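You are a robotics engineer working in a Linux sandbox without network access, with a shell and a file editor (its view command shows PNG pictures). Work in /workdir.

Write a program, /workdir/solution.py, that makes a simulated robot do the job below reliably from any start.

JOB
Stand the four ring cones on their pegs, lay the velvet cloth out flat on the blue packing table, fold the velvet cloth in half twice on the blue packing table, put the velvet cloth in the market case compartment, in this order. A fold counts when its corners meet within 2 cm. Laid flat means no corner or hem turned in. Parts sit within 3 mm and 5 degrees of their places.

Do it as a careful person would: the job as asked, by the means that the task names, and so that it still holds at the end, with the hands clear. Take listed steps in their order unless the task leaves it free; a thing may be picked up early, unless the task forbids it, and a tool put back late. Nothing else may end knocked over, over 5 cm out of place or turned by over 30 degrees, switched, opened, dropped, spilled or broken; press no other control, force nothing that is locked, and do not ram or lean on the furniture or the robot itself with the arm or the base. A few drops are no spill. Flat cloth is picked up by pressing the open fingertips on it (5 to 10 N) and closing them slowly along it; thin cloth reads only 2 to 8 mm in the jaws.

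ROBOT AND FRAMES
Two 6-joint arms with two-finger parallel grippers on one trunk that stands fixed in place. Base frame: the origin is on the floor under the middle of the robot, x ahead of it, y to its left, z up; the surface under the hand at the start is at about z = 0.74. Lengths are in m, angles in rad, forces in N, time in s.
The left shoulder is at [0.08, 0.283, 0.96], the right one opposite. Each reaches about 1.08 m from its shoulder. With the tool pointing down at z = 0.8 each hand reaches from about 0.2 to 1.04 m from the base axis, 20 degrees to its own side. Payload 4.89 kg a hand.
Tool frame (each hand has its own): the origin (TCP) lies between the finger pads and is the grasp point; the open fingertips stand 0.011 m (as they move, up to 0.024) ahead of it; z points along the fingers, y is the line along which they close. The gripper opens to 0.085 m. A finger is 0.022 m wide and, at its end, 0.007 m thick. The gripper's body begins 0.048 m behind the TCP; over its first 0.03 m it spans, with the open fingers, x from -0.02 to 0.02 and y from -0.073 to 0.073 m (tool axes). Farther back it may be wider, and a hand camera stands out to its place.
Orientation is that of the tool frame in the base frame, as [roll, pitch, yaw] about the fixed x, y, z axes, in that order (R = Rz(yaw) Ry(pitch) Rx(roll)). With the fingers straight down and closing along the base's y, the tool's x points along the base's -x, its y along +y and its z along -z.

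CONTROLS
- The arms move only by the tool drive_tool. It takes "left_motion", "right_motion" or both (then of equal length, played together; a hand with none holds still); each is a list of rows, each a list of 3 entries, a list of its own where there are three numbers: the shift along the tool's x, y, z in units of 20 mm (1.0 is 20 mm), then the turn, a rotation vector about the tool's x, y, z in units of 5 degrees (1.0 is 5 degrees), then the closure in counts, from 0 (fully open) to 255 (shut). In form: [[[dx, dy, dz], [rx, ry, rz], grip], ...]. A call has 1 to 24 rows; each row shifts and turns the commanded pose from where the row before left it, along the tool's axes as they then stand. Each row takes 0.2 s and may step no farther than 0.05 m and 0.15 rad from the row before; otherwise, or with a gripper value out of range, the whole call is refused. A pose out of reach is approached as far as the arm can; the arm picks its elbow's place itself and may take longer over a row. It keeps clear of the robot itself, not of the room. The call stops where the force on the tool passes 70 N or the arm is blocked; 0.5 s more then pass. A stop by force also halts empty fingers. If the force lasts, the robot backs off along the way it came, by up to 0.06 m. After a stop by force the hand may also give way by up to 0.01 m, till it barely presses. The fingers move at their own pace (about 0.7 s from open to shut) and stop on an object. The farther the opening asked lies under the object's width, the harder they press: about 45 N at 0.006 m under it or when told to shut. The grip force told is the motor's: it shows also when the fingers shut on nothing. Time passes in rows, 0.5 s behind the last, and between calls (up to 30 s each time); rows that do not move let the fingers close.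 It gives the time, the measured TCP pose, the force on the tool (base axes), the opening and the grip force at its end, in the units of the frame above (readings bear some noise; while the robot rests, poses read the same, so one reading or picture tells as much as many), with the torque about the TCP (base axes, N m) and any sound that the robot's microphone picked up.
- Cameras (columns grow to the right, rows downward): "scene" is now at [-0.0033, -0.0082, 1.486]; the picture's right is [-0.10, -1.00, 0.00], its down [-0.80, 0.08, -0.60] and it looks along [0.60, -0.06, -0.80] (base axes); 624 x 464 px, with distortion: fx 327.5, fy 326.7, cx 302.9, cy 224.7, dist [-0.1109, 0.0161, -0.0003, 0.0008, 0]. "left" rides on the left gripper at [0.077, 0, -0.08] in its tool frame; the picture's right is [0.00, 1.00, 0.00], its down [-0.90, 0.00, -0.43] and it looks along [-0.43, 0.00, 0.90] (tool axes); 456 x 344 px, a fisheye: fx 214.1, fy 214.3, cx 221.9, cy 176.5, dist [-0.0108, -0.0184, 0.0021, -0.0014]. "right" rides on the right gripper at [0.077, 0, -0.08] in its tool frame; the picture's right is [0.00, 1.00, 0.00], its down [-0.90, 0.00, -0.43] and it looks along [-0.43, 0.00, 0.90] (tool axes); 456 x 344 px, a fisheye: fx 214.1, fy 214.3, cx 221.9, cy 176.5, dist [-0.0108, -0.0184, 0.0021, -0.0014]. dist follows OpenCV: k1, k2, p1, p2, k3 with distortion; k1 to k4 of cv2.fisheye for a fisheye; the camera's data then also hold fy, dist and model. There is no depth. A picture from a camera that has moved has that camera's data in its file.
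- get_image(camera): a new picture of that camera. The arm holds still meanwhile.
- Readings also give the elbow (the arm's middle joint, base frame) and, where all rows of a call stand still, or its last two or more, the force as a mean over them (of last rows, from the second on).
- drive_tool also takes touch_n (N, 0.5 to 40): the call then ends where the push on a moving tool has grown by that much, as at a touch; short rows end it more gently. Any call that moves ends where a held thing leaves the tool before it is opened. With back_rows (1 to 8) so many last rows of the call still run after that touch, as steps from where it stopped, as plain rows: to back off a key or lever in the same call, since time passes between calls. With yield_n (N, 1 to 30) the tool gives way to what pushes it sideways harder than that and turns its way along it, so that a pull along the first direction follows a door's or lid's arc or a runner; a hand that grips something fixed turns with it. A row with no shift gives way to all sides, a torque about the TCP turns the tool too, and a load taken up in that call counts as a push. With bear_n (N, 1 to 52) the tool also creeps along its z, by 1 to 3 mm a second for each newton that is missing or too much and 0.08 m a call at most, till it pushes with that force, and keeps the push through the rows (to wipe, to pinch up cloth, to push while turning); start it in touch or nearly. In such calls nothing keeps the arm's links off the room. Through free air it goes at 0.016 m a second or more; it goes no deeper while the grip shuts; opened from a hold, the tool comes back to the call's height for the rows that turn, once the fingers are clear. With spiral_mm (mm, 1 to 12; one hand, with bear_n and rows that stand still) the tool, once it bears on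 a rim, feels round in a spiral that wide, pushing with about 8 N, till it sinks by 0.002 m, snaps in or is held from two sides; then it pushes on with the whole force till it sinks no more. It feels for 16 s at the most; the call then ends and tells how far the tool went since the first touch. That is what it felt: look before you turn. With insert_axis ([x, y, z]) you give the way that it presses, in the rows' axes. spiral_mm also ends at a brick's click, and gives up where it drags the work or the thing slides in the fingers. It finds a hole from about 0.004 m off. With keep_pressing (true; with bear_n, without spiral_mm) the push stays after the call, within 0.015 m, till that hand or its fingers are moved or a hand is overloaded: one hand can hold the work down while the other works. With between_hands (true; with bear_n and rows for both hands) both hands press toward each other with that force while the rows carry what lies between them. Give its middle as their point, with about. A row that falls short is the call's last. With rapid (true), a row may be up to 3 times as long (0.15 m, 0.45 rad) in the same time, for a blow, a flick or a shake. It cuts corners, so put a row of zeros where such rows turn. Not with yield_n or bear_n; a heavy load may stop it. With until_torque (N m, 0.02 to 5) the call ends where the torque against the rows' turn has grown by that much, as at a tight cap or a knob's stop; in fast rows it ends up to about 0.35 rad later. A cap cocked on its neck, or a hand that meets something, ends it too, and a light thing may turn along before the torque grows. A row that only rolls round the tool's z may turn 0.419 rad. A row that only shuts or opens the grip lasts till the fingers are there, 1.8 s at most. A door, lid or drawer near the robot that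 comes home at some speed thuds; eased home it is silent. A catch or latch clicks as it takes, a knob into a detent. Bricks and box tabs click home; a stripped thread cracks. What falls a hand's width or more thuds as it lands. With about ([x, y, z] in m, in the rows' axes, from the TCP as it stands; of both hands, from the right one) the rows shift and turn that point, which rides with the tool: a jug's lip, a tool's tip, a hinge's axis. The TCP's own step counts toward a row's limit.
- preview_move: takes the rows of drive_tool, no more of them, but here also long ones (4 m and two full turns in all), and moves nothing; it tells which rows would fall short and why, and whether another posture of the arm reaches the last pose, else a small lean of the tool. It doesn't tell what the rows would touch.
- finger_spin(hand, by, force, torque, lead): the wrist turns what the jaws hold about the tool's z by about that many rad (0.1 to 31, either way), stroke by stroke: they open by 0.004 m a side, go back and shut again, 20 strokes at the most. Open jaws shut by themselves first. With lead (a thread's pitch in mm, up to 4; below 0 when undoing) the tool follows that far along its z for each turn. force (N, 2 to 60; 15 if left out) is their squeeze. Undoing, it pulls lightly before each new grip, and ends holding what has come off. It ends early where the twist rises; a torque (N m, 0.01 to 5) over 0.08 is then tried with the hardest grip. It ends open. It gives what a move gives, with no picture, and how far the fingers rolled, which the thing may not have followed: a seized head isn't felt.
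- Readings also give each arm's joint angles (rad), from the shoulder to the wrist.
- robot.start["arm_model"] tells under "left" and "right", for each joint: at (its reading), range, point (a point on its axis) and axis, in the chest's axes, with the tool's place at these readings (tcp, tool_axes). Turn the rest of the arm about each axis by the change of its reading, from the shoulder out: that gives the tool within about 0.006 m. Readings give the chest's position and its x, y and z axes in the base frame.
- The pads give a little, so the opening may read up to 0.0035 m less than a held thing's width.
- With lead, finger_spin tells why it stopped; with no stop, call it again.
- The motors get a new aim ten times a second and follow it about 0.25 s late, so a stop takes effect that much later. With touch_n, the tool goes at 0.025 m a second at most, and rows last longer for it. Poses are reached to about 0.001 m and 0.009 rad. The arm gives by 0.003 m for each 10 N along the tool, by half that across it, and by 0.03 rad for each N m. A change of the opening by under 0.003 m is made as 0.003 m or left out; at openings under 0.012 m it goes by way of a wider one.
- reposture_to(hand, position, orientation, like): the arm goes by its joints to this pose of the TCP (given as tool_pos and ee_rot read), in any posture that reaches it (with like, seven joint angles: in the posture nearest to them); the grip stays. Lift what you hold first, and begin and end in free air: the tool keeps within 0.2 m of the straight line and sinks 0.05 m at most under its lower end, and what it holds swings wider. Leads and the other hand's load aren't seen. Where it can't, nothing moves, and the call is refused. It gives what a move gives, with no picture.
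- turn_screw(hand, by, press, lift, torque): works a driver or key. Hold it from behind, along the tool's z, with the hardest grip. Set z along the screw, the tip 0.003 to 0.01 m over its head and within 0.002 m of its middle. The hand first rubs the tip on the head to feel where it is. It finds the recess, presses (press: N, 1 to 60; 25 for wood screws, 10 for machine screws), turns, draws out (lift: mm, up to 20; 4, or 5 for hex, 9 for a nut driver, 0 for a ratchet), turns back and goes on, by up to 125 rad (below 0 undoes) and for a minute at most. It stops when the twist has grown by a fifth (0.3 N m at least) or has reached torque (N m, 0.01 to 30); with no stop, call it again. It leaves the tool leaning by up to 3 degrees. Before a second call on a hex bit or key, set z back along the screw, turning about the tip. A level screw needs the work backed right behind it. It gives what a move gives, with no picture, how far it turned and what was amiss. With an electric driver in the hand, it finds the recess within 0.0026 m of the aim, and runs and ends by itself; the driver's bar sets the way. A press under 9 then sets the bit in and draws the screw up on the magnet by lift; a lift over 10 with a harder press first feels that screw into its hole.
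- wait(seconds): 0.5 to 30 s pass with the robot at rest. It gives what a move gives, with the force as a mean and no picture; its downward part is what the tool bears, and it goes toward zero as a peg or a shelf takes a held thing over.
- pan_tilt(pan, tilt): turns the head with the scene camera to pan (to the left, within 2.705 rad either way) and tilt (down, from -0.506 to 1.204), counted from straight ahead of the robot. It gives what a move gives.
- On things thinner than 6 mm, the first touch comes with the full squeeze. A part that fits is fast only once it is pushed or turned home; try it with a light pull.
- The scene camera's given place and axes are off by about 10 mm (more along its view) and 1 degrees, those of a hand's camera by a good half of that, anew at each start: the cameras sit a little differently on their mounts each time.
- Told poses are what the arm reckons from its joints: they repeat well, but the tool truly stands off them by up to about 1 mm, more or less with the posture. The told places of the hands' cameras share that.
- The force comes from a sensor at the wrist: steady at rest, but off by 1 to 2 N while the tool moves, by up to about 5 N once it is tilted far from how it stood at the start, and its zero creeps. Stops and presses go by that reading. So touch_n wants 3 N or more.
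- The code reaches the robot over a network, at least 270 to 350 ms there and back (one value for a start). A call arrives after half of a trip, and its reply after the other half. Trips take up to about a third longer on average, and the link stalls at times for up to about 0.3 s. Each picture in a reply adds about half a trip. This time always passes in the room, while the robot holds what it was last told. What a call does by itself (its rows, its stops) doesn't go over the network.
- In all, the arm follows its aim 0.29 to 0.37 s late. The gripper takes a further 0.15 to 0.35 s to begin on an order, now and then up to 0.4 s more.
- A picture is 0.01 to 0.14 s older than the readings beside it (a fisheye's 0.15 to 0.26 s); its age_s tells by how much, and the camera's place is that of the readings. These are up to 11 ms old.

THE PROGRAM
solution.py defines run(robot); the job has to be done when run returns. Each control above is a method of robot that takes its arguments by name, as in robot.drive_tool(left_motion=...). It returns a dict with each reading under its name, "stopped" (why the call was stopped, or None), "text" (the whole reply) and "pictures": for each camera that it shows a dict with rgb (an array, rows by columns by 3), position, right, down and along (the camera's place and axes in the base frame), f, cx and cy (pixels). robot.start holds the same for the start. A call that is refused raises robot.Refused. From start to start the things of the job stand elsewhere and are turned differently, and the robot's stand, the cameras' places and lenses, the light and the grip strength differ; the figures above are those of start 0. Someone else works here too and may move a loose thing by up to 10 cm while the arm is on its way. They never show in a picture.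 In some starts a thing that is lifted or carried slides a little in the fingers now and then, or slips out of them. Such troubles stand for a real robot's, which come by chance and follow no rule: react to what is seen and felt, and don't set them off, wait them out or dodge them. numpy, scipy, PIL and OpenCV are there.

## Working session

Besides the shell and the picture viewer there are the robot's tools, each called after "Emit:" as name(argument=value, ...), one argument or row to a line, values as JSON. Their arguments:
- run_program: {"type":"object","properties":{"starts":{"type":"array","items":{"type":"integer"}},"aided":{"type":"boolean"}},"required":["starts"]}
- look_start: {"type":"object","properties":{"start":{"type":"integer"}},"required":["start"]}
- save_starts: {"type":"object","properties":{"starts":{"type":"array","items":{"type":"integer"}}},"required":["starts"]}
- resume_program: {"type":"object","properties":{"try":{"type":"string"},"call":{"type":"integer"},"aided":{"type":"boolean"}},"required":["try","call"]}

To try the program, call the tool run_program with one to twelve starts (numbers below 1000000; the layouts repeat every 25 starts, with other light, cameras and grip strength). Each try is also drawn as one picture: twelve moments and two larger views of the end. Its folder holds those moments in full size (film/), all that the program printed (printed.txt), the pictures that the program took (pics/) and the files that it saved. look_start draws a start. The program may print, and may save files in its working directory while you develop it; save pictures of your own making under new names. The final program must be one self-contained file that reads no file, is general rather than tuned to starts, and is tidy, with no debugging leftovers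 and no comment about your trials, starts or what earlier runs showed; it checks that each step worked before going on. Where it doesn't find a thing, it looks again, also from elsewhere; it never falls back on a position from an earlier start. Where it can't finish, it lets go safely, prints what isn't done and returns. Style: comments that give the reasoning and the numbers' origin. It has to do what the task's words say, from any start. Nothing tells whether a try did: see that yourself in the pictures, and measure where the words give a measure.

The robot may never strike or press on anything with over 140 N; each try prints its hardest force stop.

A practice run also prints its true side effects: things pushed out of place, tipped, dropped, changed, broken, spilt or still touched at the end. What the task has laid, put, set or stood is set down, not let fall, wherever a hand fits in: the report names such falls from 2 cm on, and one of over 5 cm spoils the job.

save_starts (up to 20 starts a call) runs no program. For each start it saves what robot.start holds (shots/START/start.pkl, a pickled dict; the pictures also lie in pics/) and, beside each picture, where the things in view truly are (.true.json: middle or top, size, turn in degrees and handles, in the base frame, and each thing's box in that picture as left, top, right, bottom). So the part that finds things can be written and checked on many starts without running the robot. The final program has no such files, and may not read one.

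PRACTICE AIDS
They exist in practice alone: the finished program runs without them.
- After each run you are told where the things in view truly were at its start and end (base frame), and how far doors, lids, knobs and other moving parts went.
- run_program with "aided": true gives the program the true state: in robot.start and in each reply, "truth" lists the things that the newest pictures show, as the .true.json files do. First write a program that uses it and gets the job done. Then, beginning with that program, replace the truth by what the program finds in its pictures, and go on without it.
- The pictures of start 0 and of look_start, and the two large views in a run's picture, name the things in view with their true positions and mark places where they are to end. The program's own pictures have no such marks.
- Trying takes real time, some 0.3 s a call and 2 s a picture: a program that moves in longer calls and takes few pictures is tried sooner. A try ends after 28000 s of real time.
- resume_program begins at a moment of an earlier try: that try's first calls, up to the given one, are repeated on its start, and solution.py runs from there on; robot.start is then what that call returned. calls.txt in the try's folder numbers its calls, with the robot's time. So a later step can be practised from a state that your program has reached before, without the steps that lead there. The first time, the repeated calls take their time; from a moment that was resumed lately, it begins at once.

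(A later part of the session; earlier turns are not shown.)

```bash
cd /workdir; cat src/d_cloth.py src/z_run.py
```

```text
class ClothWork:
    """Steps two to four: lay the cloth out, fold it twice, put it into the compartment.

    All of it is done in the table's near corner, the only part that both hands reach well. The case
    and the cones' board are slid aside for that, and back afterwards. The table's two edges do the
    smoothing: cloth that hangs over an edge and is drawn on over it comes to lie straight."""
    PRESS = 7                      # within the 5 to 10 N that pick up cloth
    LAYER = 0.003                  # height that each layer adds
    FLAT_AT = (0.162, -0.168)      # middle of the laid-out cloth, 15 and 20 mm inside the edges
    # The case begins this far along the table while the heap, just beyond it, is picked up; and
    # this far while the cloth is spread and folded.
    CASE_FIRST, CASE_LATER = 0.29, 0.43
    TWIST = {"left": 0.0, "right": 0.0}
    # At a corner both fingertips just land on the cloth, so that they take no other layer with it.
    CORNER_INSIDE, CORNER_WIDTH = 0.022, 0.046

    def __init__(self, bench):
        self.bench, self.arms, self.table = bench, bench.arms, bench.table
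        self.seen = None
        self.case_home = self.board_home = None

    def run(self):
        self.case_home = self.bench.near_wall()
        self.lay_flat()
        self.fold(self.table.y, 1)
        self.fold(-self.table.x, 2)
        self.tidy()
        self.stow()

    def find(self, layers=1, aside=0.0):
        """The cloth's whole outline: from above its last place, else from farther off."""
        for wide in ((0.55, 0.0), (0.2, 0.0), (0.55, -0.2), (0.75, 0.0), (0.2, -0.2)):
            for near in (True, False):
                if near and self.seen is None:
                    continue
                place = (*wide, 0.42)
                if near:
                    x, y = self.table.local(self.seen.points).T
                    place = ((x.min() + x.max()) / 2 + aside, y.max(), 0.33)
                view = self.bench.look_from_front(*place)
                self.seen, whole = find_cloth(view, self.table, TOP + layers * self.LAYER)
                if whole and (near or wide[0] == 0.2):
                    return self.seen
        raise Unfinished("the cloth wasn't found")

    def lay_flat(self):
        strokes = 0
        for _ in range(24):
            try:
                cloth = self.find()
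                points, outward, short = cloth.shortfalls(CLOTH_SIDE, CLOTH_SIDE)
                if self.table.local(cloth.points)[:, 1].max() > RIM / 2:
                    self.draw_on()
                    strokes = 0
                elif cloth.area < 0.85 * CLOTH_SIDE ** 2 or (strokes >= 4 and short.max() > 0.014):
                    self.drape(cloth)
                elif strokes == 0:
                    # Pinching creases a corner, and a curl of 45 degrees hardly shows from above.
                    for side in (1, -1):
                        front = np.argmax(points @ (side * self.table.x + self.table.y))
                        self.smooth(points[front], outward[front], short[front])
                    strokes = 1
                elif short.max() > 0.014:
                    worst = np.argmax(short)
                    self.smooth(points[worst], outward[worst], short[worst])
                    strokes += 1
                else:
                    return
            except Mishap as mishap:
                print("laying out, trying again:", mishap)
                self.set_down()
        raise Unfinished("the cloth isn't laid flat")

    def smooth(self, point, outward, short):
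        """Stroke outward with the shut fingers, just clear of the cloth, so as to turn back what is
        turned over; then press it flat. A flap reaches twice as far in as the outline stays behind."""
        R = min((down(heading_of(outward) + side) for side in (np.pi / 2, -np.pi / 2)),
                key=lambda R: abs(attitude("left", Pose(point, R))[2] - azimuth("left", Pose(point, R))))
        start, end = (fingertips_at(point - inside * outward + 0.003 * UP, R, SHUT)
                      for inside in (2 * max(short, 0.01) + 0.03, 0.011))
        self.bench.travel(left=raised(start, 0.03))
        self.arms.move({"left": [start, end]}, step=0.008)
        self.arms.hold(["left"], rows=6, bear_n=5)
        self.arms.lift(["left"], 0.04, step=0.02)

    def set_down(self):
        """After a mishap, lay down what a hand still holds instead of letting it fall."""
        arms, table = self.arms, self.table
        holding = [hand for hand in HANDS if arms.width[hand] < 0.002 and arms.opening(hand) > 0.0012]
        for _ in range(3):
            try:
                if holding:
                    middle = np.mean([arms.pose(hand).p for hand in HANDS], axis=0)
                    over = table.point(*self.FLAT_AT, middle[2])
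                    way = [over, at_height(over + 0.3 * (middle[2] - TOP) * table.y, TOP + 0.04)]
                    self.carry(self.pair()[1], way, step=0.03)
                break
            except Mishap:
                continue
        self.bench.free_hands()

    def free_corners(self, cloth):
        """Two corners that may share a hem, the one for the left hand first. A bump of the heap
        looks like a corner too, but moves against the table when seen from elsewhere."""
        other = self.find(aside=0.2 if self.table.local(cloth.middle)[0] < 0.45 else -0.2).corners()
        scored = []
        for corner in cloth.corners():
            moved = min((np.linalg.norm(corner.point - twin.point) for twin in other), default=1.0)
            scored.append((abs(corner.angle - np.pi / 2) + min(1.0, moved / 0.012) ** 2, corner))
        pairs = []
        for (doubt, left), (other_doubt, right) in itertools.permutations(scored, 2):
            span = np.linalg.norm(left.point - right.point)
            if 0.15 < span < CLOTH_SIDE + 0.01 and (left.point - right.point) @ level(1.2) > 0:
                pairs.append((doubt + other_doubt - 2 * span, left, right))
        return [pair[1:] for pair in sorted(pairs, key=lambda pair: pair[0])]

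    def corner_pinch(self, hand, corner, obstacles):
        """The best pose for pinching a corner, or None. The hand leans only about the line of its
        jaws, so that both fingertips press; closing along the corner's diagonal is the cleanest."""
        spot = at_height(corner.point + self.CORNER_INSIDE * corner.inward, TOP)
        options = []
        for yaw in np.radians(np.arange(0, 360, 6)):
            for lean in np.arange(0, 0.7, 0.02):
                pose = fingertips_at(spot, down(yaw, lean), self.CORNER_WIDTH)
                if reaches(hand, pose) and reaches(hand, raised(pose, 0.06)):
                    room = min(clearance(raised(pose, up), obstacles) for up in (0.002, 0.05))
                    if room > -0.003 and self.bench.off_the_wall(hand, pose):
                        turned = abs(wrap(yaw - azimuth(hand, pose)))
                        options.append((40 * min(room, 0.015) + 0.3 * abs(pose.R[:, 1] @ corner.inward)
                                        - lean - 0.1 * turned, pose))
                    break
        return max(options, key=lambda option: option[0])[1] if options else None

    def pinch(self, cloth, poses, rows):
        """Press both hands on the cloth and close them. Quick fingers would pull it askew."""
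        bench, arms = self.bench, self.arms
        bench.travel(**{hand: raised(pose, 0.06) for hand, pose in poses.items()})
        if not cloth.agrees_with(bench.picture(), poses["left"].p):
            raise Mishap("the cloth is no longer where it was")
        arms.move({hand: [raised(pose, 0.004)] for hand, pose in poses.items()}, step=0.02)
        arms.hold(HANDS, rows=8, bear_n=self.PRESS)
        arms.hold(HANDS, 0.011, rows=rows, bear_n=self.PRESS)
        arms.hold(HANDS, SHUT, rows=2)       # shutting under the press would give a weak grip
        if min(arms.opening(hand) for hand in HANDS) < 0.0012:
            raise Mishap("a hand has no cloth")

    def pair(self):
        """The middle between the hands, and the way from the right hand to the left."""
        left, right = (self.arms.pose(hand).p for hand in HANDS)
        return (left + right) / 2, at_height(left - right, 0)

    def carry(self, across, way, **options):
        """Lead the hands' middle through the points of `way`, as one body whose line from the right
        hand to the left lies along `across`."""
        middle, span = self.pair()
        Q = turn(UP * wrap(heading_of(across) - heading_of(span)))
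        poses = {hand: self.arms.pose(hand) for hand in HANDS}
        self.arms.move({hand: [Pose(p + Q @ (pose.p - middle), Q @ pose.R) for p in way]
                        for hand, pose in poses.items()}, **options)

    def drape(self, cloth):
        """Lift the cloth by two corners so that it hangs open, and lay it over the front edge. The
        pinched corners are let go beyond the edge, where they fall open by themselves."""
        bench, arms, table = self.bench, self.arms, self.table
        if table.local(cloth.middle)[0] > bench.near_wall():
            bench.slide_case(self.CASE_FIRST)
            cloth = self.find()
        else:
            self.make_room()
        obstacles = bench.obstacles(bench.seated_cones())
        for corners in self.free_corners(cloth):
            left = self.corner_pinch("left", corners[0], obstacles)
            right = left and self.corner_pinch("right", corners[1], np.vstack([obstacles, hand_balls(left)]))
            if right:
                break
        else:
            raise Mishap("no two corners are within reach")
        self.pinch(cloth, {"left": left, "right": right}, 4)

        middle, span = self.pair()
        yaws = {hand: attitude(hand, arms.pose(hand))[2] for hand in HANDS}

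        def held(p, across, spread):
            twist = wrap(heading_of(across) - heading_of(span))
            return [leaning(hand, p + side * spread / 2 * unit(across), yaws[hand] + twist + self.TWIST[hand] * (p[2] > 1.1 or across is not span))
                    for hand, side in zip(HANDS, (1, -1))]

        def lead(pairs, **options):
            return arms.move(dict(zip(HANDS, zip(*pairs))), **options)

        start = min(np.linalg.norm(span), 0.2)       # each pinch takes up to 40 mm of the hem
        x = min(self.FLAT_AT[0], bench.near_wall() - 0.165)
        over = table.point(x, -0.28, 1.13)           # the hanging cloth clears the cones
        toward = at_height(over - middle, 0)
        rise = [at_height(middle + min(1.0, drawn / np.linalg.norm(toward)) * toward, z)
                for drawn, z in ((0.012, 0.83), (0.07, 0.98), (0.17, 1.12))]
        lead([held(p, span, start) for p in rise], step=0.03)
        lead([held(over, table.x, start)], step=0.03)
        lead([held(over, table.x, CLOTH_SIDE - 0.04)], step=0.002, touch_n=6)
        spread = np.linalg.norm(self.pair()[1])
        self.hanging()
        way = [table.point(x, y, z) for y, z in ((-0.3, 1.03), (-0.22, 0.985), (-0.1, 0.89), (0.0, 0.8), (0.045, 0.772))]
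        lead([held(p, table.x, spread) for p in way], step=0.03)
        arms.hold(HANDS, 0.05)
        arms.lift(HANDS, 0.1, step=0.03)
        bench.park_right()
        self.seen = Cloth(table.point([0.02, 0.3, 0.3, 0.02, 0.02], [-0.2, -0.2, 0.0, 0.0, -0.2]))

    def hanging(self):
        pass

    def make_room(self):
        bench = self.bench
        bench.slide_case(self.CASE_LATER)
        board = bench.find_board()
        if board is None:
            return
        ends = np.meshgrid(np.linspace(-1, 1, 26) * BOARD_LENGTH / 2, np.array([-1, 1]) * BOARD_WIDTH / 2)
        x, y = self.table.local(board.point(*ends)).reshape(-1, 2).T
        shift = self.FLAT_AT[0] + CLOTH_SIDE / 2 + 0.01 - x[y > self.FLAT_AT[1] - CLOTH_SIDE / 2 - 0.01].min(initial=1.0)
        if shift > 0:
            self.board_home = self.board_home or board
            bench.slide_board(board, (shift + 0.015) * self.table.x)

    def draw_on(self):
        """Two shut hands press on the rear corners and draw the hanging part onto the table."""
        bench, arms, table = self.bench, self.arms, self.table
        self.make_room()
        cloth = self.find()
        left, right = (cloth.points[np.argmax(cloth.points @ (side * table.x - table.y))] for side in (1, -1))
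        across = unit(left - right)
        inward = 0.02 * np.cross(UP, across)
        heading = heading_of(across)
        poses = {"left": fingertips_at(left - 0.03 * across + inward, down(heading - np.pi / 2), SHUT),
                 "right": fingertips_at(right + 0.03 * across + inward, down(heading), SHUT)}
        bench.travel(**{hand: raised(pose, 0.04) for hand, pose in poses.items()})
        arms.move({hand: [raised(pose, 0.002)] for hand, pose in poses.items()}, step=0.015)
        arms.hold(HANDS, rows=5, bear_n=4)
        goal = table.point(self.FLAT_AT[0], self.FLAT_AT[1] - CLOTH_SIDE / 2 + 0.02, self.pair()[0][2])
        self.carry(table.x, [goal], step=0.012, bear_n=4)
        arms.lift(HANDS, 0.05, step=0.02)
        bench.park_right()

    def across_pinch(self, cloth, away, share, inside, width):
        """Poses that pinch a ridge across the direction `away`, at `share` of the cloth's length
        counted from the side that faces it. The cameras point outward; hands that come close
        lean apart."""
        a, b, c, d = cloth.hems(away)
        left, right = a + share * (d - a), b + share * (c - b)
        across = unit(left - right)
        lean = 0.0 if np.linalg.norm(left - right) > 0.2 else np.radians(10)
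        return {"left": fingertips_at(left - inside * across, down(heading_of(-across), lean), width),
                "right": fingertips_at(right + inside * across, down(heading_of(across), lean), width)}

    def fold(self, away, layers):
        """Lift the cloth along its middle line, so that the halves hang together; then hang it
        beyond the table's edge that lies toward `away` and draw it back on."""
        bench, arms, table = self.bench, self.arms, self.table
        cloth = self.find(layers)
        # The lower half takes the outer way round the bend under the fingers, and falls short by a
        # quarter circle of the halves' thickness; so it is made that much longer.
        share = 0.5 - (layers - 1) * self.LAYER / CLOTH_SIDE
        self.pinch(cloth, self.across_pinch(cloth, away, share, 0.018 if layers == 1 else 0.008, 0.05), 2 + 4 * layers)
        middle, span = self.pair()
        self.carry(span, [middle + 0.03 * UP, middle + 0.155 * UP], step=0.02)
        edge = middle - away * ((middle - table.origin) @ away)
        way = [at_height(edge + beyond * away, z) for beyond, z in
               ((0.04, 0.915), (0.04, 0.785), (0.0, 0.775), (-0.18, 0.772 + 0.002 * (layers - 1)))]
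        self.carry(np.cross(away, UP), way, step=0.02)
        self.let_go(-away)

    def let_go(self, onward):
        """Open, and brush the pinched ridge down with the finger that follows."""
        self.arms.hold(HANDS, 0.04)
        middle, span = self.pair()
        self.carry(span, [middle + 0.03 * onward + 0.01 * UP, middle + 0.03 * onward + 0.08 * UP], step=0.02)
        self.bench.park_right()

    def tidy(self):
        bench = self.bench
        board = self.board_home and bench.find_board()
        if board:
            bench.slide_board(board, self.board_home.origin - board.origin)
        bench.find_case_again()
        bench.slide_case(self.case_home)

    def stow(self):
        """Lift the folded cloth by its last fold, where all layers hang together, and lay it into
        the compartment the same way up."""
        bench, arms, table = self.bench, self.arms, self.table
        cloth = self.find(4)
        held = 0.025
        self.pinch(cloth, self.across_pinch(cloth, -table.x, 1 - held / (CLOTH_SIDE / 2), 0.012, 0.044), 10)
        middle, span = self.pair()
        self.carry(span, [middle + shift * table.x + up * UP for shift, up in ((-0.005, 0.025), (-0.08, 0.11), (-0.08, 0.18))],
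                   step=0.02)
        end = COMPARTMENT_X + CLOTH_SIDE / 4 - held
        way = [bench.case.point(end + x, 0, z) for x, z in ((-0.11, 0.945), (-0.11, 0.895), (-0.085, 0.86), (-0.01, 0.79), (0.0, 0.779))]
        self.carry(bench.case.y, way, step=0.02)
        arms.hold(HANDS, 0.044, rows=3)
        arms.lift(HANDS, 0.1, step=0.02)
        bench.park_right()
        self.find(4)


def run(robot):
    bench = Bench(robot)
    bench.set_up()
    ConeWork(bench).run()
    ClothWork(bench).run()
```

```bash
cd /workdir; cat src/b_see.py
```

```text
# ---------------------------------------------------------------- seeing
class View:
    """One picture of the left hand's fisheye, with the camera's place and the colours in it.

    Colours are taken relative to the table's blue in the same picture, which cancels exposure and
    colour cast. `red` and `blue` are then log(R/G) and log(B/G); they read 0 and 0 on the table,
    0.17 and -0.13 on the board, 0.22 and -0.25 on a cone, 0.49 and -0.52 on the case, and
    0.4 to 1 and -0.1 to 0.3 on the velvet."""

    def __init__(self, picture, hand, mount):
        self.picture, self.hand = picture, hand
        self.place(mount)
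        rgb = picture["rgb"].astype(np.float32)
        logs = np.log(cv2.GaussianBlur(rgb, (0, 0), 0.8) + 2)
        lit = cv2.GaussianBlur(rgb, (0, 0), 1.5).mean(2) > 30
        blueness = cv2.GaussianBlur(logs[..., 2] - logs[..., 0], (0, 0), 1.5)
        table = np.median(logs[lit & (blueness > np.percentile(blueness[lit], 92) - 0.15)], axis=0)
        logs -= table
        self.red, self.blue = logs[..., 0] - logs[..., 1], logs[..., 2] - logs[..., 1]
        self.bright = logs[..., 1]
        self.rgb = rgb / np.exp(table)
        self.open = self.unhidden(rgb)

    def place(self, mount):
        """mount: how far the camera sits off its told place (shift, rotation vector; own axes)."""
        told = np.column_stack([self.picture[axis] for axis in ("right", "down", "along")])
        self.eye = np.array(self.picture["position"]) + told @ mount[:3]
        self.axes = told @ turn(mount[3:])

    def unhidden(self, rgb):
        """The pixels inside the lens's circle that the hand itself doesn't cover."""
        count, parts = cv2.connectedComponents((cv2.GaussianBlur(rgb, (0, 0), 1.5).max(2) < 16).astype(np.uint8))
        corners = parts[[0, 0, -1, -1], [0, -1, 0, -1]]
        hidden = np.isin(parts, corners[corners > 0]).astype(np.uint8)
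        for middle, half in hand_boxes(self.hand.width)[:5]:
            outline = self.pixels(self.hand.p + (middle + half * BOX_CORNERS) @ self.hand.R.T)
            cv2.fillConvexPoly(hidden, cv2.convexHull(outline.astype(np.int32)), 1)
        return cv2.dilate(hidden, np.ones((13, 13), np.uint8)) == 0

    def pixels(self, points):
        c, k = self.picture, self.picture["dist"]
        x, y, z = np.moveaxis((points - self.eye) @ self.axes, -1, 0)
        r = np.hypot(x, y) + 1e-12
        t = np.minimum(np.arctan2(r, z), 1.5)       # the lens's polynomial folds back farther out
        scale = t * (1 + t**2 * (k[0] + t**2 * (k[1] + t**2 * (k[2] + t**2 * k[3])))) / r
        return np.stack([c["f"] * x * scale + c["cx"], c["fy"] * y * scale + c["cy"]], -1)

    def ground(self, pixels, z):
        """Where the rays of these pixels meet the level z."""
        c, k = self.picture, self.picture["dist"]
        a, b = (pixels[..., 0] - c["cx"]) / c["f"], (pixels[..., 1] - c["cy"]) / c["fy"]
        t = r = np.hypot(a, b) + 1e-12
        for _ in range(6):
            t = np.minimum(r / (1 + t**2 * (k[0] + t**2 * (k[1] + t**2 * (k[2] + t**2 * k[3])))), 1.5)
        ray = np.stack([a / r * np.sin(t), b / r * np.sin(t), np.cos(t)], -1) @ self.axes.T
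        return self.eye + ray * ((z - self.eye[2]) / np.minimum(ray[..., 2], -1e-3))[..., None]

    def read(self, field, pixels):
        return map_coordinates(field.astype(np.float32), [pixels[..., 1], pixels[..., 0]], order=1)

    def at(self, field, points):
        return self.read(field, self.pixels(points))

    def shows(self, table, margin):
        """The pixels whose rays end on the table, at least `margin` inside its blue field."""
        grid = np.stack(np.meshgrid(*map(np.arange, self.open.shape[::-1])), -1)
        return self.open & table.covers(self.ground(grid, TOP), margin)

    def is_table(self):
        paler = np.clip(self.bright, 0, 0.3) / 3        # the top's sheen washes its blue out
        return self.open & (np.abs(self.red) < 0.1 + paler) & (np.abs(self.blue) < 0.08 + paler / 2)

    def is_wood(self):
        return self.open & (self.red > 0.33) & (self.blue < -0.33)

    def is_velvet(self):
        return self.open & (self.red + self.blue > 0.22) & (self.red > 0.25)

    def snap(self, field, points, outward, reach):
        """For points near an edge: the pixels where `field` falls most steeply on the way outward,
        and that way's direction in the picture."""
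        start = self.pixels(points)
        along = self.pixels(points + np.cross(UP, outward) * 1e-3) - start
        normal = along[:, ::-1] * [1, -1] / np.linalg.norm(along, axis=1)[:, None]
        normal *= np.sign(np.sum(normal * (self.pixels(points + outward * 1e-3) - start), axis=1))[:, None]
        steps = np.arange(-reach - 3, reach + 3.01, 0.25)
        profile = self.read(field, start[:, None] + steps[:, None] * normal[:, None])
        slope = gaussian_filter1d(profile, 3.0, axis=1, order=1)
        offset = steps[12 + np.argmin(slope[:, 12:-12], axis=1)]
        return start + offset[:, None] * normal, normal


class Frame:
    """A level frame on the table: x along `heading`, y to its left."""

    def __init__(self, x, y, heading):
        self.origin, self.heading = np.array([x, y, 0.0]), heading
        self.x = level(heading)
        self.y = np.cross(UP, self.x)

    def point(self, x, y, z=TOP):
        x, y, z = (np.asarray(value, float)[..., None] for value in (x, y, z))
        return self.origin + x * self.x + y * self.y + z * UP

    def local(self, points):
        return (np.asarray(points)[..., :2] - self.origin[:2]) @ np.array([self.x[:2], self.y[:2]]).T

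    def values(self):
        return np.array([self.origin[0], self.origin[1], self.heading])


class Chart:
    """A square grid of points on a level plane, for looking at pictures as from straight above."""

    def __init__(self, frame, xs, ys, cell, z):
        self.frame, self.corner, self.cell, self.z = frame, np.array([xs[0], ys[0]]), cell, z
        self.points = frame.point(*np.meshgrid(np.arange(*xs, cell), np.arange(*ys, cell)), z)

    def place(self, cells):
        xy = self.corner + np.asarray(cells, float) * self.cell
        return self.frame.point(xy[..., 0], xy[..., 1], self.z)

    def largest(self, mask, trim, bridge=1):
        """Outline (in cells) of the largest patch, without what is thinner than `trim` cells."""
        mask = cv2.morphologyEx(mask.astype(np.uint8), cv2.MORPH_OPEN, np.ones((trim, trim)))
        mask = cv2.morphologyEx(mask, cv2.MORPH_CLOSE, np.ones((bridge, bridge)))
        outlines = cv2.findContours(mask, cv2.RETR_EXTERNAL, cv2.CHAIN_APPROX_NONE)[0]
        return max(outlines, key=cv2.contourArea)[:, 0] if outlines else None

    def rectangle(self, outline):
        """The frame (x along the longer side), length and width of the tightest rectangle."""
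        a, b, c, _ = self.place(cv2.boxPoints(cv2.minAreaRect(outline)))
        long, short = sorted([b - a, c - b], key=np.linalg.norm, reverse=True)
        return Frame(*(a + c)[:2] / 2, heading_of(long)), np.linalg.norm(long), np.linalg.norm(short)


class Table(Frame):
    """The origin is the blue field's corner nearest the robot. x runs along the front edge, away
    from the robot; the field lies at x > 0 and -DEPTH < y < 0, with the room's wall behind it."""
    DEPTH, LENGTH = 0.52, 1.3

    def chart(self, cell, z=TOP, margin=0.0, length=LENGTH):
        return Chart(self, (-margin, length + margin), (-self.DEPTH - margin, margin), cell, z)

    def covers(self, points, margin=0.0):
        x, y = np.moveaxis(self.local(points), -1, 0)
        return (x > margin) & (x < self.LENGTH - margin) & (y < -margin) & (y > margin - self.DEPTH)


def find_table(view):
    """A first idea of the table's frame: the corner of the blue field that is nearest the robot."""
    chart = Chart(Frame(0, 0, 0), (0.0, 1.6), (-0.9, 0.9), 0.004, TOP)
    blue = view.is_table() & (view.red < 0.09)      # a white wall in daylight reads 0.15
    outline = chart.largest(view.at(blue, chart.points) > 0.5, 3, 9)
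    if outline is None:
        return None
    points = chart.place(outline)

    def straightness(heading):      # the long edges gather many points in one line
        across = points @ level(heading + np.pi / 2)
        return np.sum(np.bincount(((across - across.min()) / 0.008).astype(int)).astype(float) ** 2)

    heading = max(np.radians(np.arange(-20, 110, 0.5)), key=straightness)
    frame = Frame(0, 0, heading)
    x, y = frame.local(points).T
    if np.ptp(y) < 0.8 * Table.DEPTH:
        return None
    return Table(*frame.point(x[y > y.max() - 0.8 * Table.DEPTH].min(), y.max())[:2], heading)


def fit_edges(views, samples, field, trusted, start, mount=None):
    """Move a frame (and, if given, the camera's mount) till its edges lie on those in the pictures.
    samples(view) gives edge points and outward directions in that frame; trusted(view, inside,
    outside) tells by the colours on both sides which edges are the ones sought.
    Returns the frame's values, the mount, and the number of edge points that agree within a pixel."""
    values = np.array(start, float) if mount is None else np.r_[start, mount]
    prior = np.array([0.008] * 3 + [0.015] * 3)     # about the mounts' stated scatter

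    def settle(values):
        if mount is not None:
            for view in views:
                view.place(values[3:])
        return Frame(*values[:3])

    def misses(values):
        frame = settle(values)
        return np.concatenate([np.sum((view.pixels(frame.point(*local.T)) - found) * normal, axis=1)
                               for view, local, found, normal in edges])

    for reach in (14, 8, 4, 2):
        frame, edges = settle(values), []
        for view in views:
            local, outward = samples(view, frame)
            outward = outward[:, :1] * frame.x + outward[:, 1:] * frame.y
            found, normal = view.snap(field(view), frame.point(*local.T), outward, reach)
            good = trusted(view, found - 3 * normal, found + 3 * normal)
            edges.append((view, local[good], found[good], normal[good]))
        if sum(len(edge[1]) for edge in edges) < 12:
            return values[:3], mount, 0
        values = least_squares(lambda v: np.r_[misses(v), v[3:] / prior[:len(v) - 3] * 0.3], values,
                               loss="cauchy", f_scale=reach / 5, x_scale=0.01).x
    return values[:3], values[3:], int(np.sum(np.abs(misses(values)) < 1.0))


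def warmth(view):
    """Red less blue is linear in the pixels, so a blurred edge stays in its place."""
    return view.rgb[..., 0] - view.rgb[..., 2]


def fit_table(views, table):
    """Fit the front edge and the near end, where the blue field meets its white edging."""
    along, across = np.linspace(0.03, 0.9, 60), np.linspace(0.03, Table.DEPTH - 0.03, 40)
    local = np.array([[x, 0.0, TOP] for x in along] + [[0.0, -y, TOP] for y in across])
    outward = np.array([[0.0, 1.0]] * len(along) + [[-1.0, 0.0]] * len(across))

    def trusted(view, inside, outside):
        return (view.read(view.is_table(), inside) > 0.9) & (view.read(view.bright, outside) > 0.15)

    values, _, agree = fit_edges(views, lambda view, frame: (local, outward), lambda view: -view.rgb[..., 0],
                                 trusted, table.values())
    return Table(*values) if agree >= 40 else None


def find_case(view, table, heading=None):
    """A first idea of the case's frame, x toward the pegs; `heading` is how it was last seen."""
    chart = table.chart(0.002, TOP + CASE_HEIGHT)
    wood = view.is_wood() & view.shows(table, -RIM)        # the floor is wooden too
    outline = chart.largest(view.at(wood, chart.points) > 0.5, 3, 7)
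    if outline is None:
        return None
    frame, length, width = chart.rectangle(outline)
    if abs(length - CASE_LENGTH) > 0.03 or abs(width - CASE_WIDTH) > 0.03:
        return None

    def divider(frame):         # its top is a bright line with shade on both sides
        grid = np.meshgrid(DIVIDER_X + np.arange(-0.024, 0.024, 0.001), np.linspace(-0.08, 0.08, 30))
        profile = view.at(view.bright, frame.point(*grid, TOP + CASE_HEIGHT)).mean(0)
        return np.max(profile[8:-8] - (profile[:-16] + profile[16:]) / 2)

    both = [frame, Frame(*frame.origin[:2], wrap(frame.heading + np.pi))]
    return max(both, key=divider if heading is None else lambda f: np.cos(f.heading - heading))


def fit_case(views, case, mount=None):
    """Fit the case's outline against the blue table; returns its frame (or None) and the mount."""
    def samples(view, frame):
        half, eye = np.array([CASE_LENGTH, CASE_WIDTH]) / 2, frame.local(view.eye)
        local, outward = [], []
        for out in np.array([[1.0, 0.0], [0.0, 1.0], [-1.0, 0.0], [0.0, -1.0]]):
            # Seen from outside a wall, the outline is that wall's foot; else it is its top.
            z = TOP if eye @ out > half @ np.abs(out) else TOP + CASE_HEIGHT
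            for share in np.linspace(-0.92, 0.92, 30):
                local.append([*(out + share * out[::-1]) * half, z])
                outward.append(out)
        return np.array(local), np.array(outward)

    def trusted(view, inside, outside):
        return (view.read(view.is_wood(), inside) > 0.5) & (view.read(view.open & (view.red < 0.15), outside) > 0.5)

    values, mount, agree = fit_edges(views, samples, warmth, trusted, case.values(), mount)
    return Frame(*values) if agree >= 35 * len(views) else None, mount


def peg_places(case):
    """The feet of the four pegs, the one nearest the table's front edge first."""
    return case.point(PEG_X, PEG_PITCH * np.array([1.5, 0.5, -0.5, -1.5]), TOP + WALL)


def find_board(view, table):
    chart = table.chart(0.002, TOP + BOARD_HEIGHT, -0.02)
    grey = view.open & (np.hypot(view.red - 0.17, view.blue + 0.13) < 0.09) & (view.bright < 0.1)
    outline = chart.largest(view.at(grey, chart.points) > 0.5, 9)
    if outline is None:
        return None
    frame, length, width = chart.rectangle(outline)
    if abs(length - BOARD_LENGTH) > 0.03 or abs(width - BOARD_WIDTH) > 0.02:
        return None
    return frame if frame.x @ table.x > 0 else Frame(*frame.origin[:2], wrap(frame.heading + np.pi))


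Cone = namedtuple("Cone", "foot axis")


def cone_circles(cone):
    side = unit(np.cross(cone.axis, [1.0, 0.0, 0.0] if abs(cone.axis[2]) > 0.9 else UP))
    angles = np.linspace(0, 2 * np.pi, 20, endpoint=False)[:, None]
    ring = np.cos(angles) * side + np.sin(angles) * np.cross(cone.axis, side)
    return cone.foot + CONE_PROFILE[:, :1, None] * cone.axis + CONE_PROFILE[:, 1:, None] * ring


class ConeFinder:
    """Fits the cones' outline, in any attitude, to the ivory patches of one or more pictures."""
    ZOOM = 3        # outlines are drawn this much finer than the pixels

    def __init__(self, views, table):
        self.views, self.table, self.votes = views, table, []
        for view in views:
            # Ivory is yellower than the board and the table's sheen, and less red than the wood.
            ivory = (np.clip((-0.15 - view.blue) / 0.06, 0, 1) * np.clip((0.41 - view.red) / 0.08, 0, 1)
                     * np.clip((view.red - 0.05) / 0.1, 0, 1))
            gold = (view.blue < -0.4) & (view.red - 0.2 < -0.3 * view.blue)
            # The table's edging and the wall are ivory as well, so only the blue field votes.
            vote = ((2 * ivory - 1) * (view.shows(table, 0.008) & ~gold)).astype(np.float32)
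            self.votes.append(cv2.resize(vote, None, fx=self.ZOOM, fy=self.ZOOM, interpolation=cv2.INTER_LINEAR))

    def outline(self, view, vote, cone):
        """The part of the votes round the cone's outline, and that outline as a mask on it."""
        circles = (view.pixels(cone_circles(cone)) + 0.5) * self.ZOOM - 0.5
        low = np.clip(circles.min((0, 1)).astype(int), 0, None)
        high = np.clip(circles.max((0, 1)).astype(int) + 2, 0, None)
        patch = vote[low[1]:high[1], low[0]:high[0]]
        mask = np.zeros(patch.shape, np.uint8)
        if mask.size:
            for pair in zip(circles, circles[1:]):
                cv2.fillConvexPoly(mask, cv2.convexHull(((np.vstack(pair) - low) * 16).astype(np.int32)), 1, shift=4)
        return patch, mask > 0

    def support(self, cone):
        """Mean vote inside the outlines, and the ivory that they cover (cm2 in a picture)."""
        total = area = covered = 0.0
        for view, vote in zip(self.views, self.votes):
            patch, mask = self.outline(view, vote, cone)
            total, area = total + patch[mask].sum(), area + np.count_nonzero(patch[mask])
            covered += patch[mask].sum() * (100 * (view.eye[2] - TOP) / view.picture["f"] / self.ZOOM) ** 2
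        return total / max(area, 1), covered / len(self.views)

    def refine(self, make, start, steps):
        def cost(x):
            cone = make(start + x * steps)
            sunk = max(0.0, TOP - cone_circles(cone)[..., 2].min())
            return 500 * sunk - self.support(cone)[1]

        simplex = np.vstack([np.zeros(len(steps)), np.eye(len(steps))])
        best = minimize(cost, simplex[0], method="Nelder-Mead",
                        options=dict(initial_simplex=simplex, xatol=0.03, fatol=0.01)).x
        return make(start + best * steps)

    def upright(self, foot):
        return self.refine(lambda v: Cone(at_height(v, foot[2]), UP), foot[:2], np.full(2, 0.004))

    def free(self, cone):
        """Refit in all five freedoms, turning about the middle of the thick part."""
        def make(v):
            axis = unit(cone.axis + v[3] * side + v[4] * np.cross(cone.axis, side))
            return Cone(v[:3] - 0.02 * axis, axis)

        side = unit(cone_circles(cone)[0, 0] - cone.foot)
        return self.refine(make, np.r_[cone.foot + 0.02 * cone.axis, 0, 0], np.array([0.004] * 3 + [0.2] * 2))

    def claim(self, cone):
        for view, vote in zip(self.views, self.votes):
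            patch, mask = self.outline(view, vote, cone)
            if mask.size:
                patch[cv2.dilate(mask.astype(np.uint8), np.ones((9, 9))) > 0] = 0

    def stands_on(self, foot):
        """Board and case floor are equally high; the bare table shows as blue round the foot."""
        ring = foot + 0.023 * np.array([level(a) for a in np.linspace(0, 2 * np.pi, 24, endpoint=False)])
        blue = np.mean([view.at(view.is_table(), ring) for view in self.views])
        return TOP if blue > 0.3 else TOP + BOARD_HEIGHT

    def seated(self, peg):
        cone = self.upright(peg)
        if np.linalg.norm(cone.foot - peg) > 0.003 or self.support(cone)[0] < 0.55:
            return False
        self.claim(cone)
        return True

    def loose(self, most):
        """Up to `most` cones that aren't claimed yet, starting from the thickest ivory patches."""
        cones = []
        for view, vote in zip(self.views, self.votes):
            tried = np.ones(vote.shape, np.uint8)
            for _ in range(most + 4):
                depth = cv2.distanceTransform((vote > 0).astype(np.uint8) * tried, cv2.DIST_L2, 3)
                _, thickness, _, pixel = cv2.minMaxLoc(depth)
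                if len(cones) == most or thickness < 3 * self.ZOOM:
                    break
                cv2.circle(tried, pixel, int(1.5 * thickness), 0, -1)
                middle = view.ground(np.array(pixel) / self.ZOOM, TOP + 0.02)
                guesses = [Cone(middle - 0.018 * level(a), level(a)) for a in np.radians(np.arange(0, 360, 20))]
                standing = self.upright(at_height(middle, TOP + BOARD_HEIGHT))
                standing = self.upright(at_height(standing.foot, self.stands_on(standing.foot)))
                tipped = self.free(max(guesses, key=lambda guess: self.support(guess)[1]))
                tipped = max(self.free(tipped), self.free(standing), key=lambda fit: self.support(fit)[1])
                # With its three more freedoms the free fit always does a little better, and a cone
                # that leans by less than 25 degrees rights itself.
                fallen = tipped.axis[2] < 0.85 and 0.88 * self.support(tipped)[1] > self.support(standing)[1]
                cone = tipped if fallen else standing
                mean, covered = self.support(cone)
                if mean > 0.5 and covered > 3:      # from straight above a cone covers 7 cm2
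                    cones.append(cone)
                    self.claim(cone)
        return cones


Corner = namedtuple("Corner", "point inward angle")


class Cloth:
    """The cloth's outline: points about 1 mm apart that run anticlockwise."""

    def __init__(self, points):
        lengths = np.r_[0, np.cumsum(np.linalg.norm(np.diff(points, axis=0), axis=1))]
        even = np.stack([np.interp(np.arange(0, lengths[-1], 0.001), lengths, axis) for axis in points.T], 1)
        even = gaussian_filter1d(even, 1.5, axis=0, mode="wrap")
        area = np.sum(np.cross(even, np.roll(even, -1, axis=0))[:, 2]) / 2
        self.points, self.area = even if area > 0 else even[::-1], abs(area)
        self.middle = (even.min(0) + even.max(0)) / 2
        along = np.roll(self.points, -4, axis=0) - np.roll(self.points, 4, axis=0)
        self.outward = np.cross(along, UP) / np.linalg.norm(along, axis=1)[:, None]

    def depth(self, point):
        """How far a point lies inside the outline."""
        return cv2.pointPolygonTest(self.points[:, :2].astype(np.float32), (float(point[0]), float(point[1])), True)

    def corners(self):
        """The places where the outline turns outward sharply, judged over 18 mm on either side."""
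        ahead, behind = (np.roll(self.points, shift, axis=0) - self.points for shift in (-18, 18))
        angles = np.arctan2(np.cross(ahead, behind)[:, 2], np.sum(ahead * behind, axis=1)) % (2 * np.pi)
        sharpest = np.all([angles <= np.roll(angles, shift) for shift in range(-15, 16)], axis=0)
        return [Corner(self.points[i], unit(unit(ahead[i]) + unit(behind[i])), angles[i])
                for i in np.nonzero(sharpest & (angles < np.radians(140)))[0]]

    def quadrangle(self):
        """The points where the lines of the four sides cross, anticlockwise."""
        box = cv2.boxPoints(cv2.minAreaRect(self.points[:, :2].astype(np.float32))).astype(float)
        box = box[np.argsort([heading_of(corner - box.mean(0)) for corner in box])]
        lines = []
        for a, b in zip(box, np.roll(box, -1, axis=0)):
            along = unit(b - a)
            share = (self.points[:, :2] - a) @ along / np.linalg.norm(b - a)
            facing = self.outward[:, :2] @ [along[1], -along[0]] > 0.7
            side = self.points[facing & (np.abs(share - 0.5) < 0.42), :2]
            if len(side) < 5:
                side = np.array([a, b])
            dx, dy, x, y = cv2.fitLine(side.astype(np.float32), cv2.DIST_L1, 0, 1e-4, 1e-3).ravel()
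            lines.append([dy, -dx, dx * y - dy * x])
        crossings = np.cross(np.roll(lines, 1, axis=0), lines)
        return np.c_[crossings[:, :2] / crossings[:, 2:], np.full(4, self.points[0, 2])]

    def hems(self, direction):
        """The quadrangle's corners, beginning with the right one of the side that faces `direction`."""
        corners = self.quadrangle()
        return np.roll(corners, -np.argmax((corners + np.roll(corners, -1, axis=0)) @ direction), axis=0)

    def shortfalls(self, length, width):
        """Lay a rectangle over the outline, its length along the outline's longer side. Returns
        points round that rectangle, the way outward at each, and how far the cloth stays behind."""
        def outside(values):
            beyond = np.abs(Frame(*values).local(self.points)) - half
            return np.linalg.norm(np.maximum(beyond, 0), axis=1) + np.minimum(beyond.max(1), 0)

        def misfit(values):     # cloth may be missing inside the rectangle, but can't lie outside it
            distance = outside(values)
            return np.sum(np.where(distance > 0, 2 * distance, 0.004 * np.log1p(np.abs(distance) / 0.004)))

        half = np.array([length, width]) / 2
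        a, b, c, _ = self.quadrangle()
        start = np.r_[self.middle[:2], heading_of(max(b - a, c - b, key=np.linalg.norm))]
        simplex = start + np.vstack([np.zeros(3), np.diag([0.01, 0.01, 0.05])])
        frame = Frame(*minimize(misfit, start, method="Nelder-Mead", options=dict(initial_simplex=simplex)).x)
        shares = np.array([[x, y] for x in np.linspace(-1, 1, 7) for y in np.linspace(-1, 1, 7) if max(abs(x), abs(y)) == 1])
        points = frame.point(*(shares * half).T)
        outward = [unit(np.fix(x) * frame.x + np.fix(y) * frame.y) for x, y in shares]
        return points, np.array(outward), np.array([-self.depth(point) for point in points])

    def agrees_with(self, view, near):
        """Whether the outline round the point `near` is still where a new picture shows it."""
        close = np.linalg.norm(self.points - near, axis=1) < 0.07
        inside, outside = (self.points[close] + self.outward[close] * way for way in (-0.008, 0.012))
        seen = (view.at(view.open, inside) > 0.9) & (view.at(view.open, outside) > 0.9)
        same = (view.at(view.is_velvet(), inside) > 0.5) & (view.at(view.is_velvet(), outside) < 0.5)
        return np.count_nonzero(same & seen) >= 0.5 * np.count_nonzero(seen)


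def find_cloth(view, table, z):
    """The cloth, as far as it is over the table, and whether the picture shows all of it."""
    chart = table.chart(0.001, z, RIM)
    outline = chart.largest(view.at(view.is_velvet(), chart.points) > 0.5, 4, 7)
    if outline is None or cv2.contourArea(outline) < 2000:      # mm2; a tight heap covers 10000
        return None, False
    cloth = Cloth(chart.place(outline))
    around = cloth.points + 0.006 * cloth.outward
    return cloth, bool(np.all(view.at(view.open, around[table.covers(around)]) > 0.5))
```

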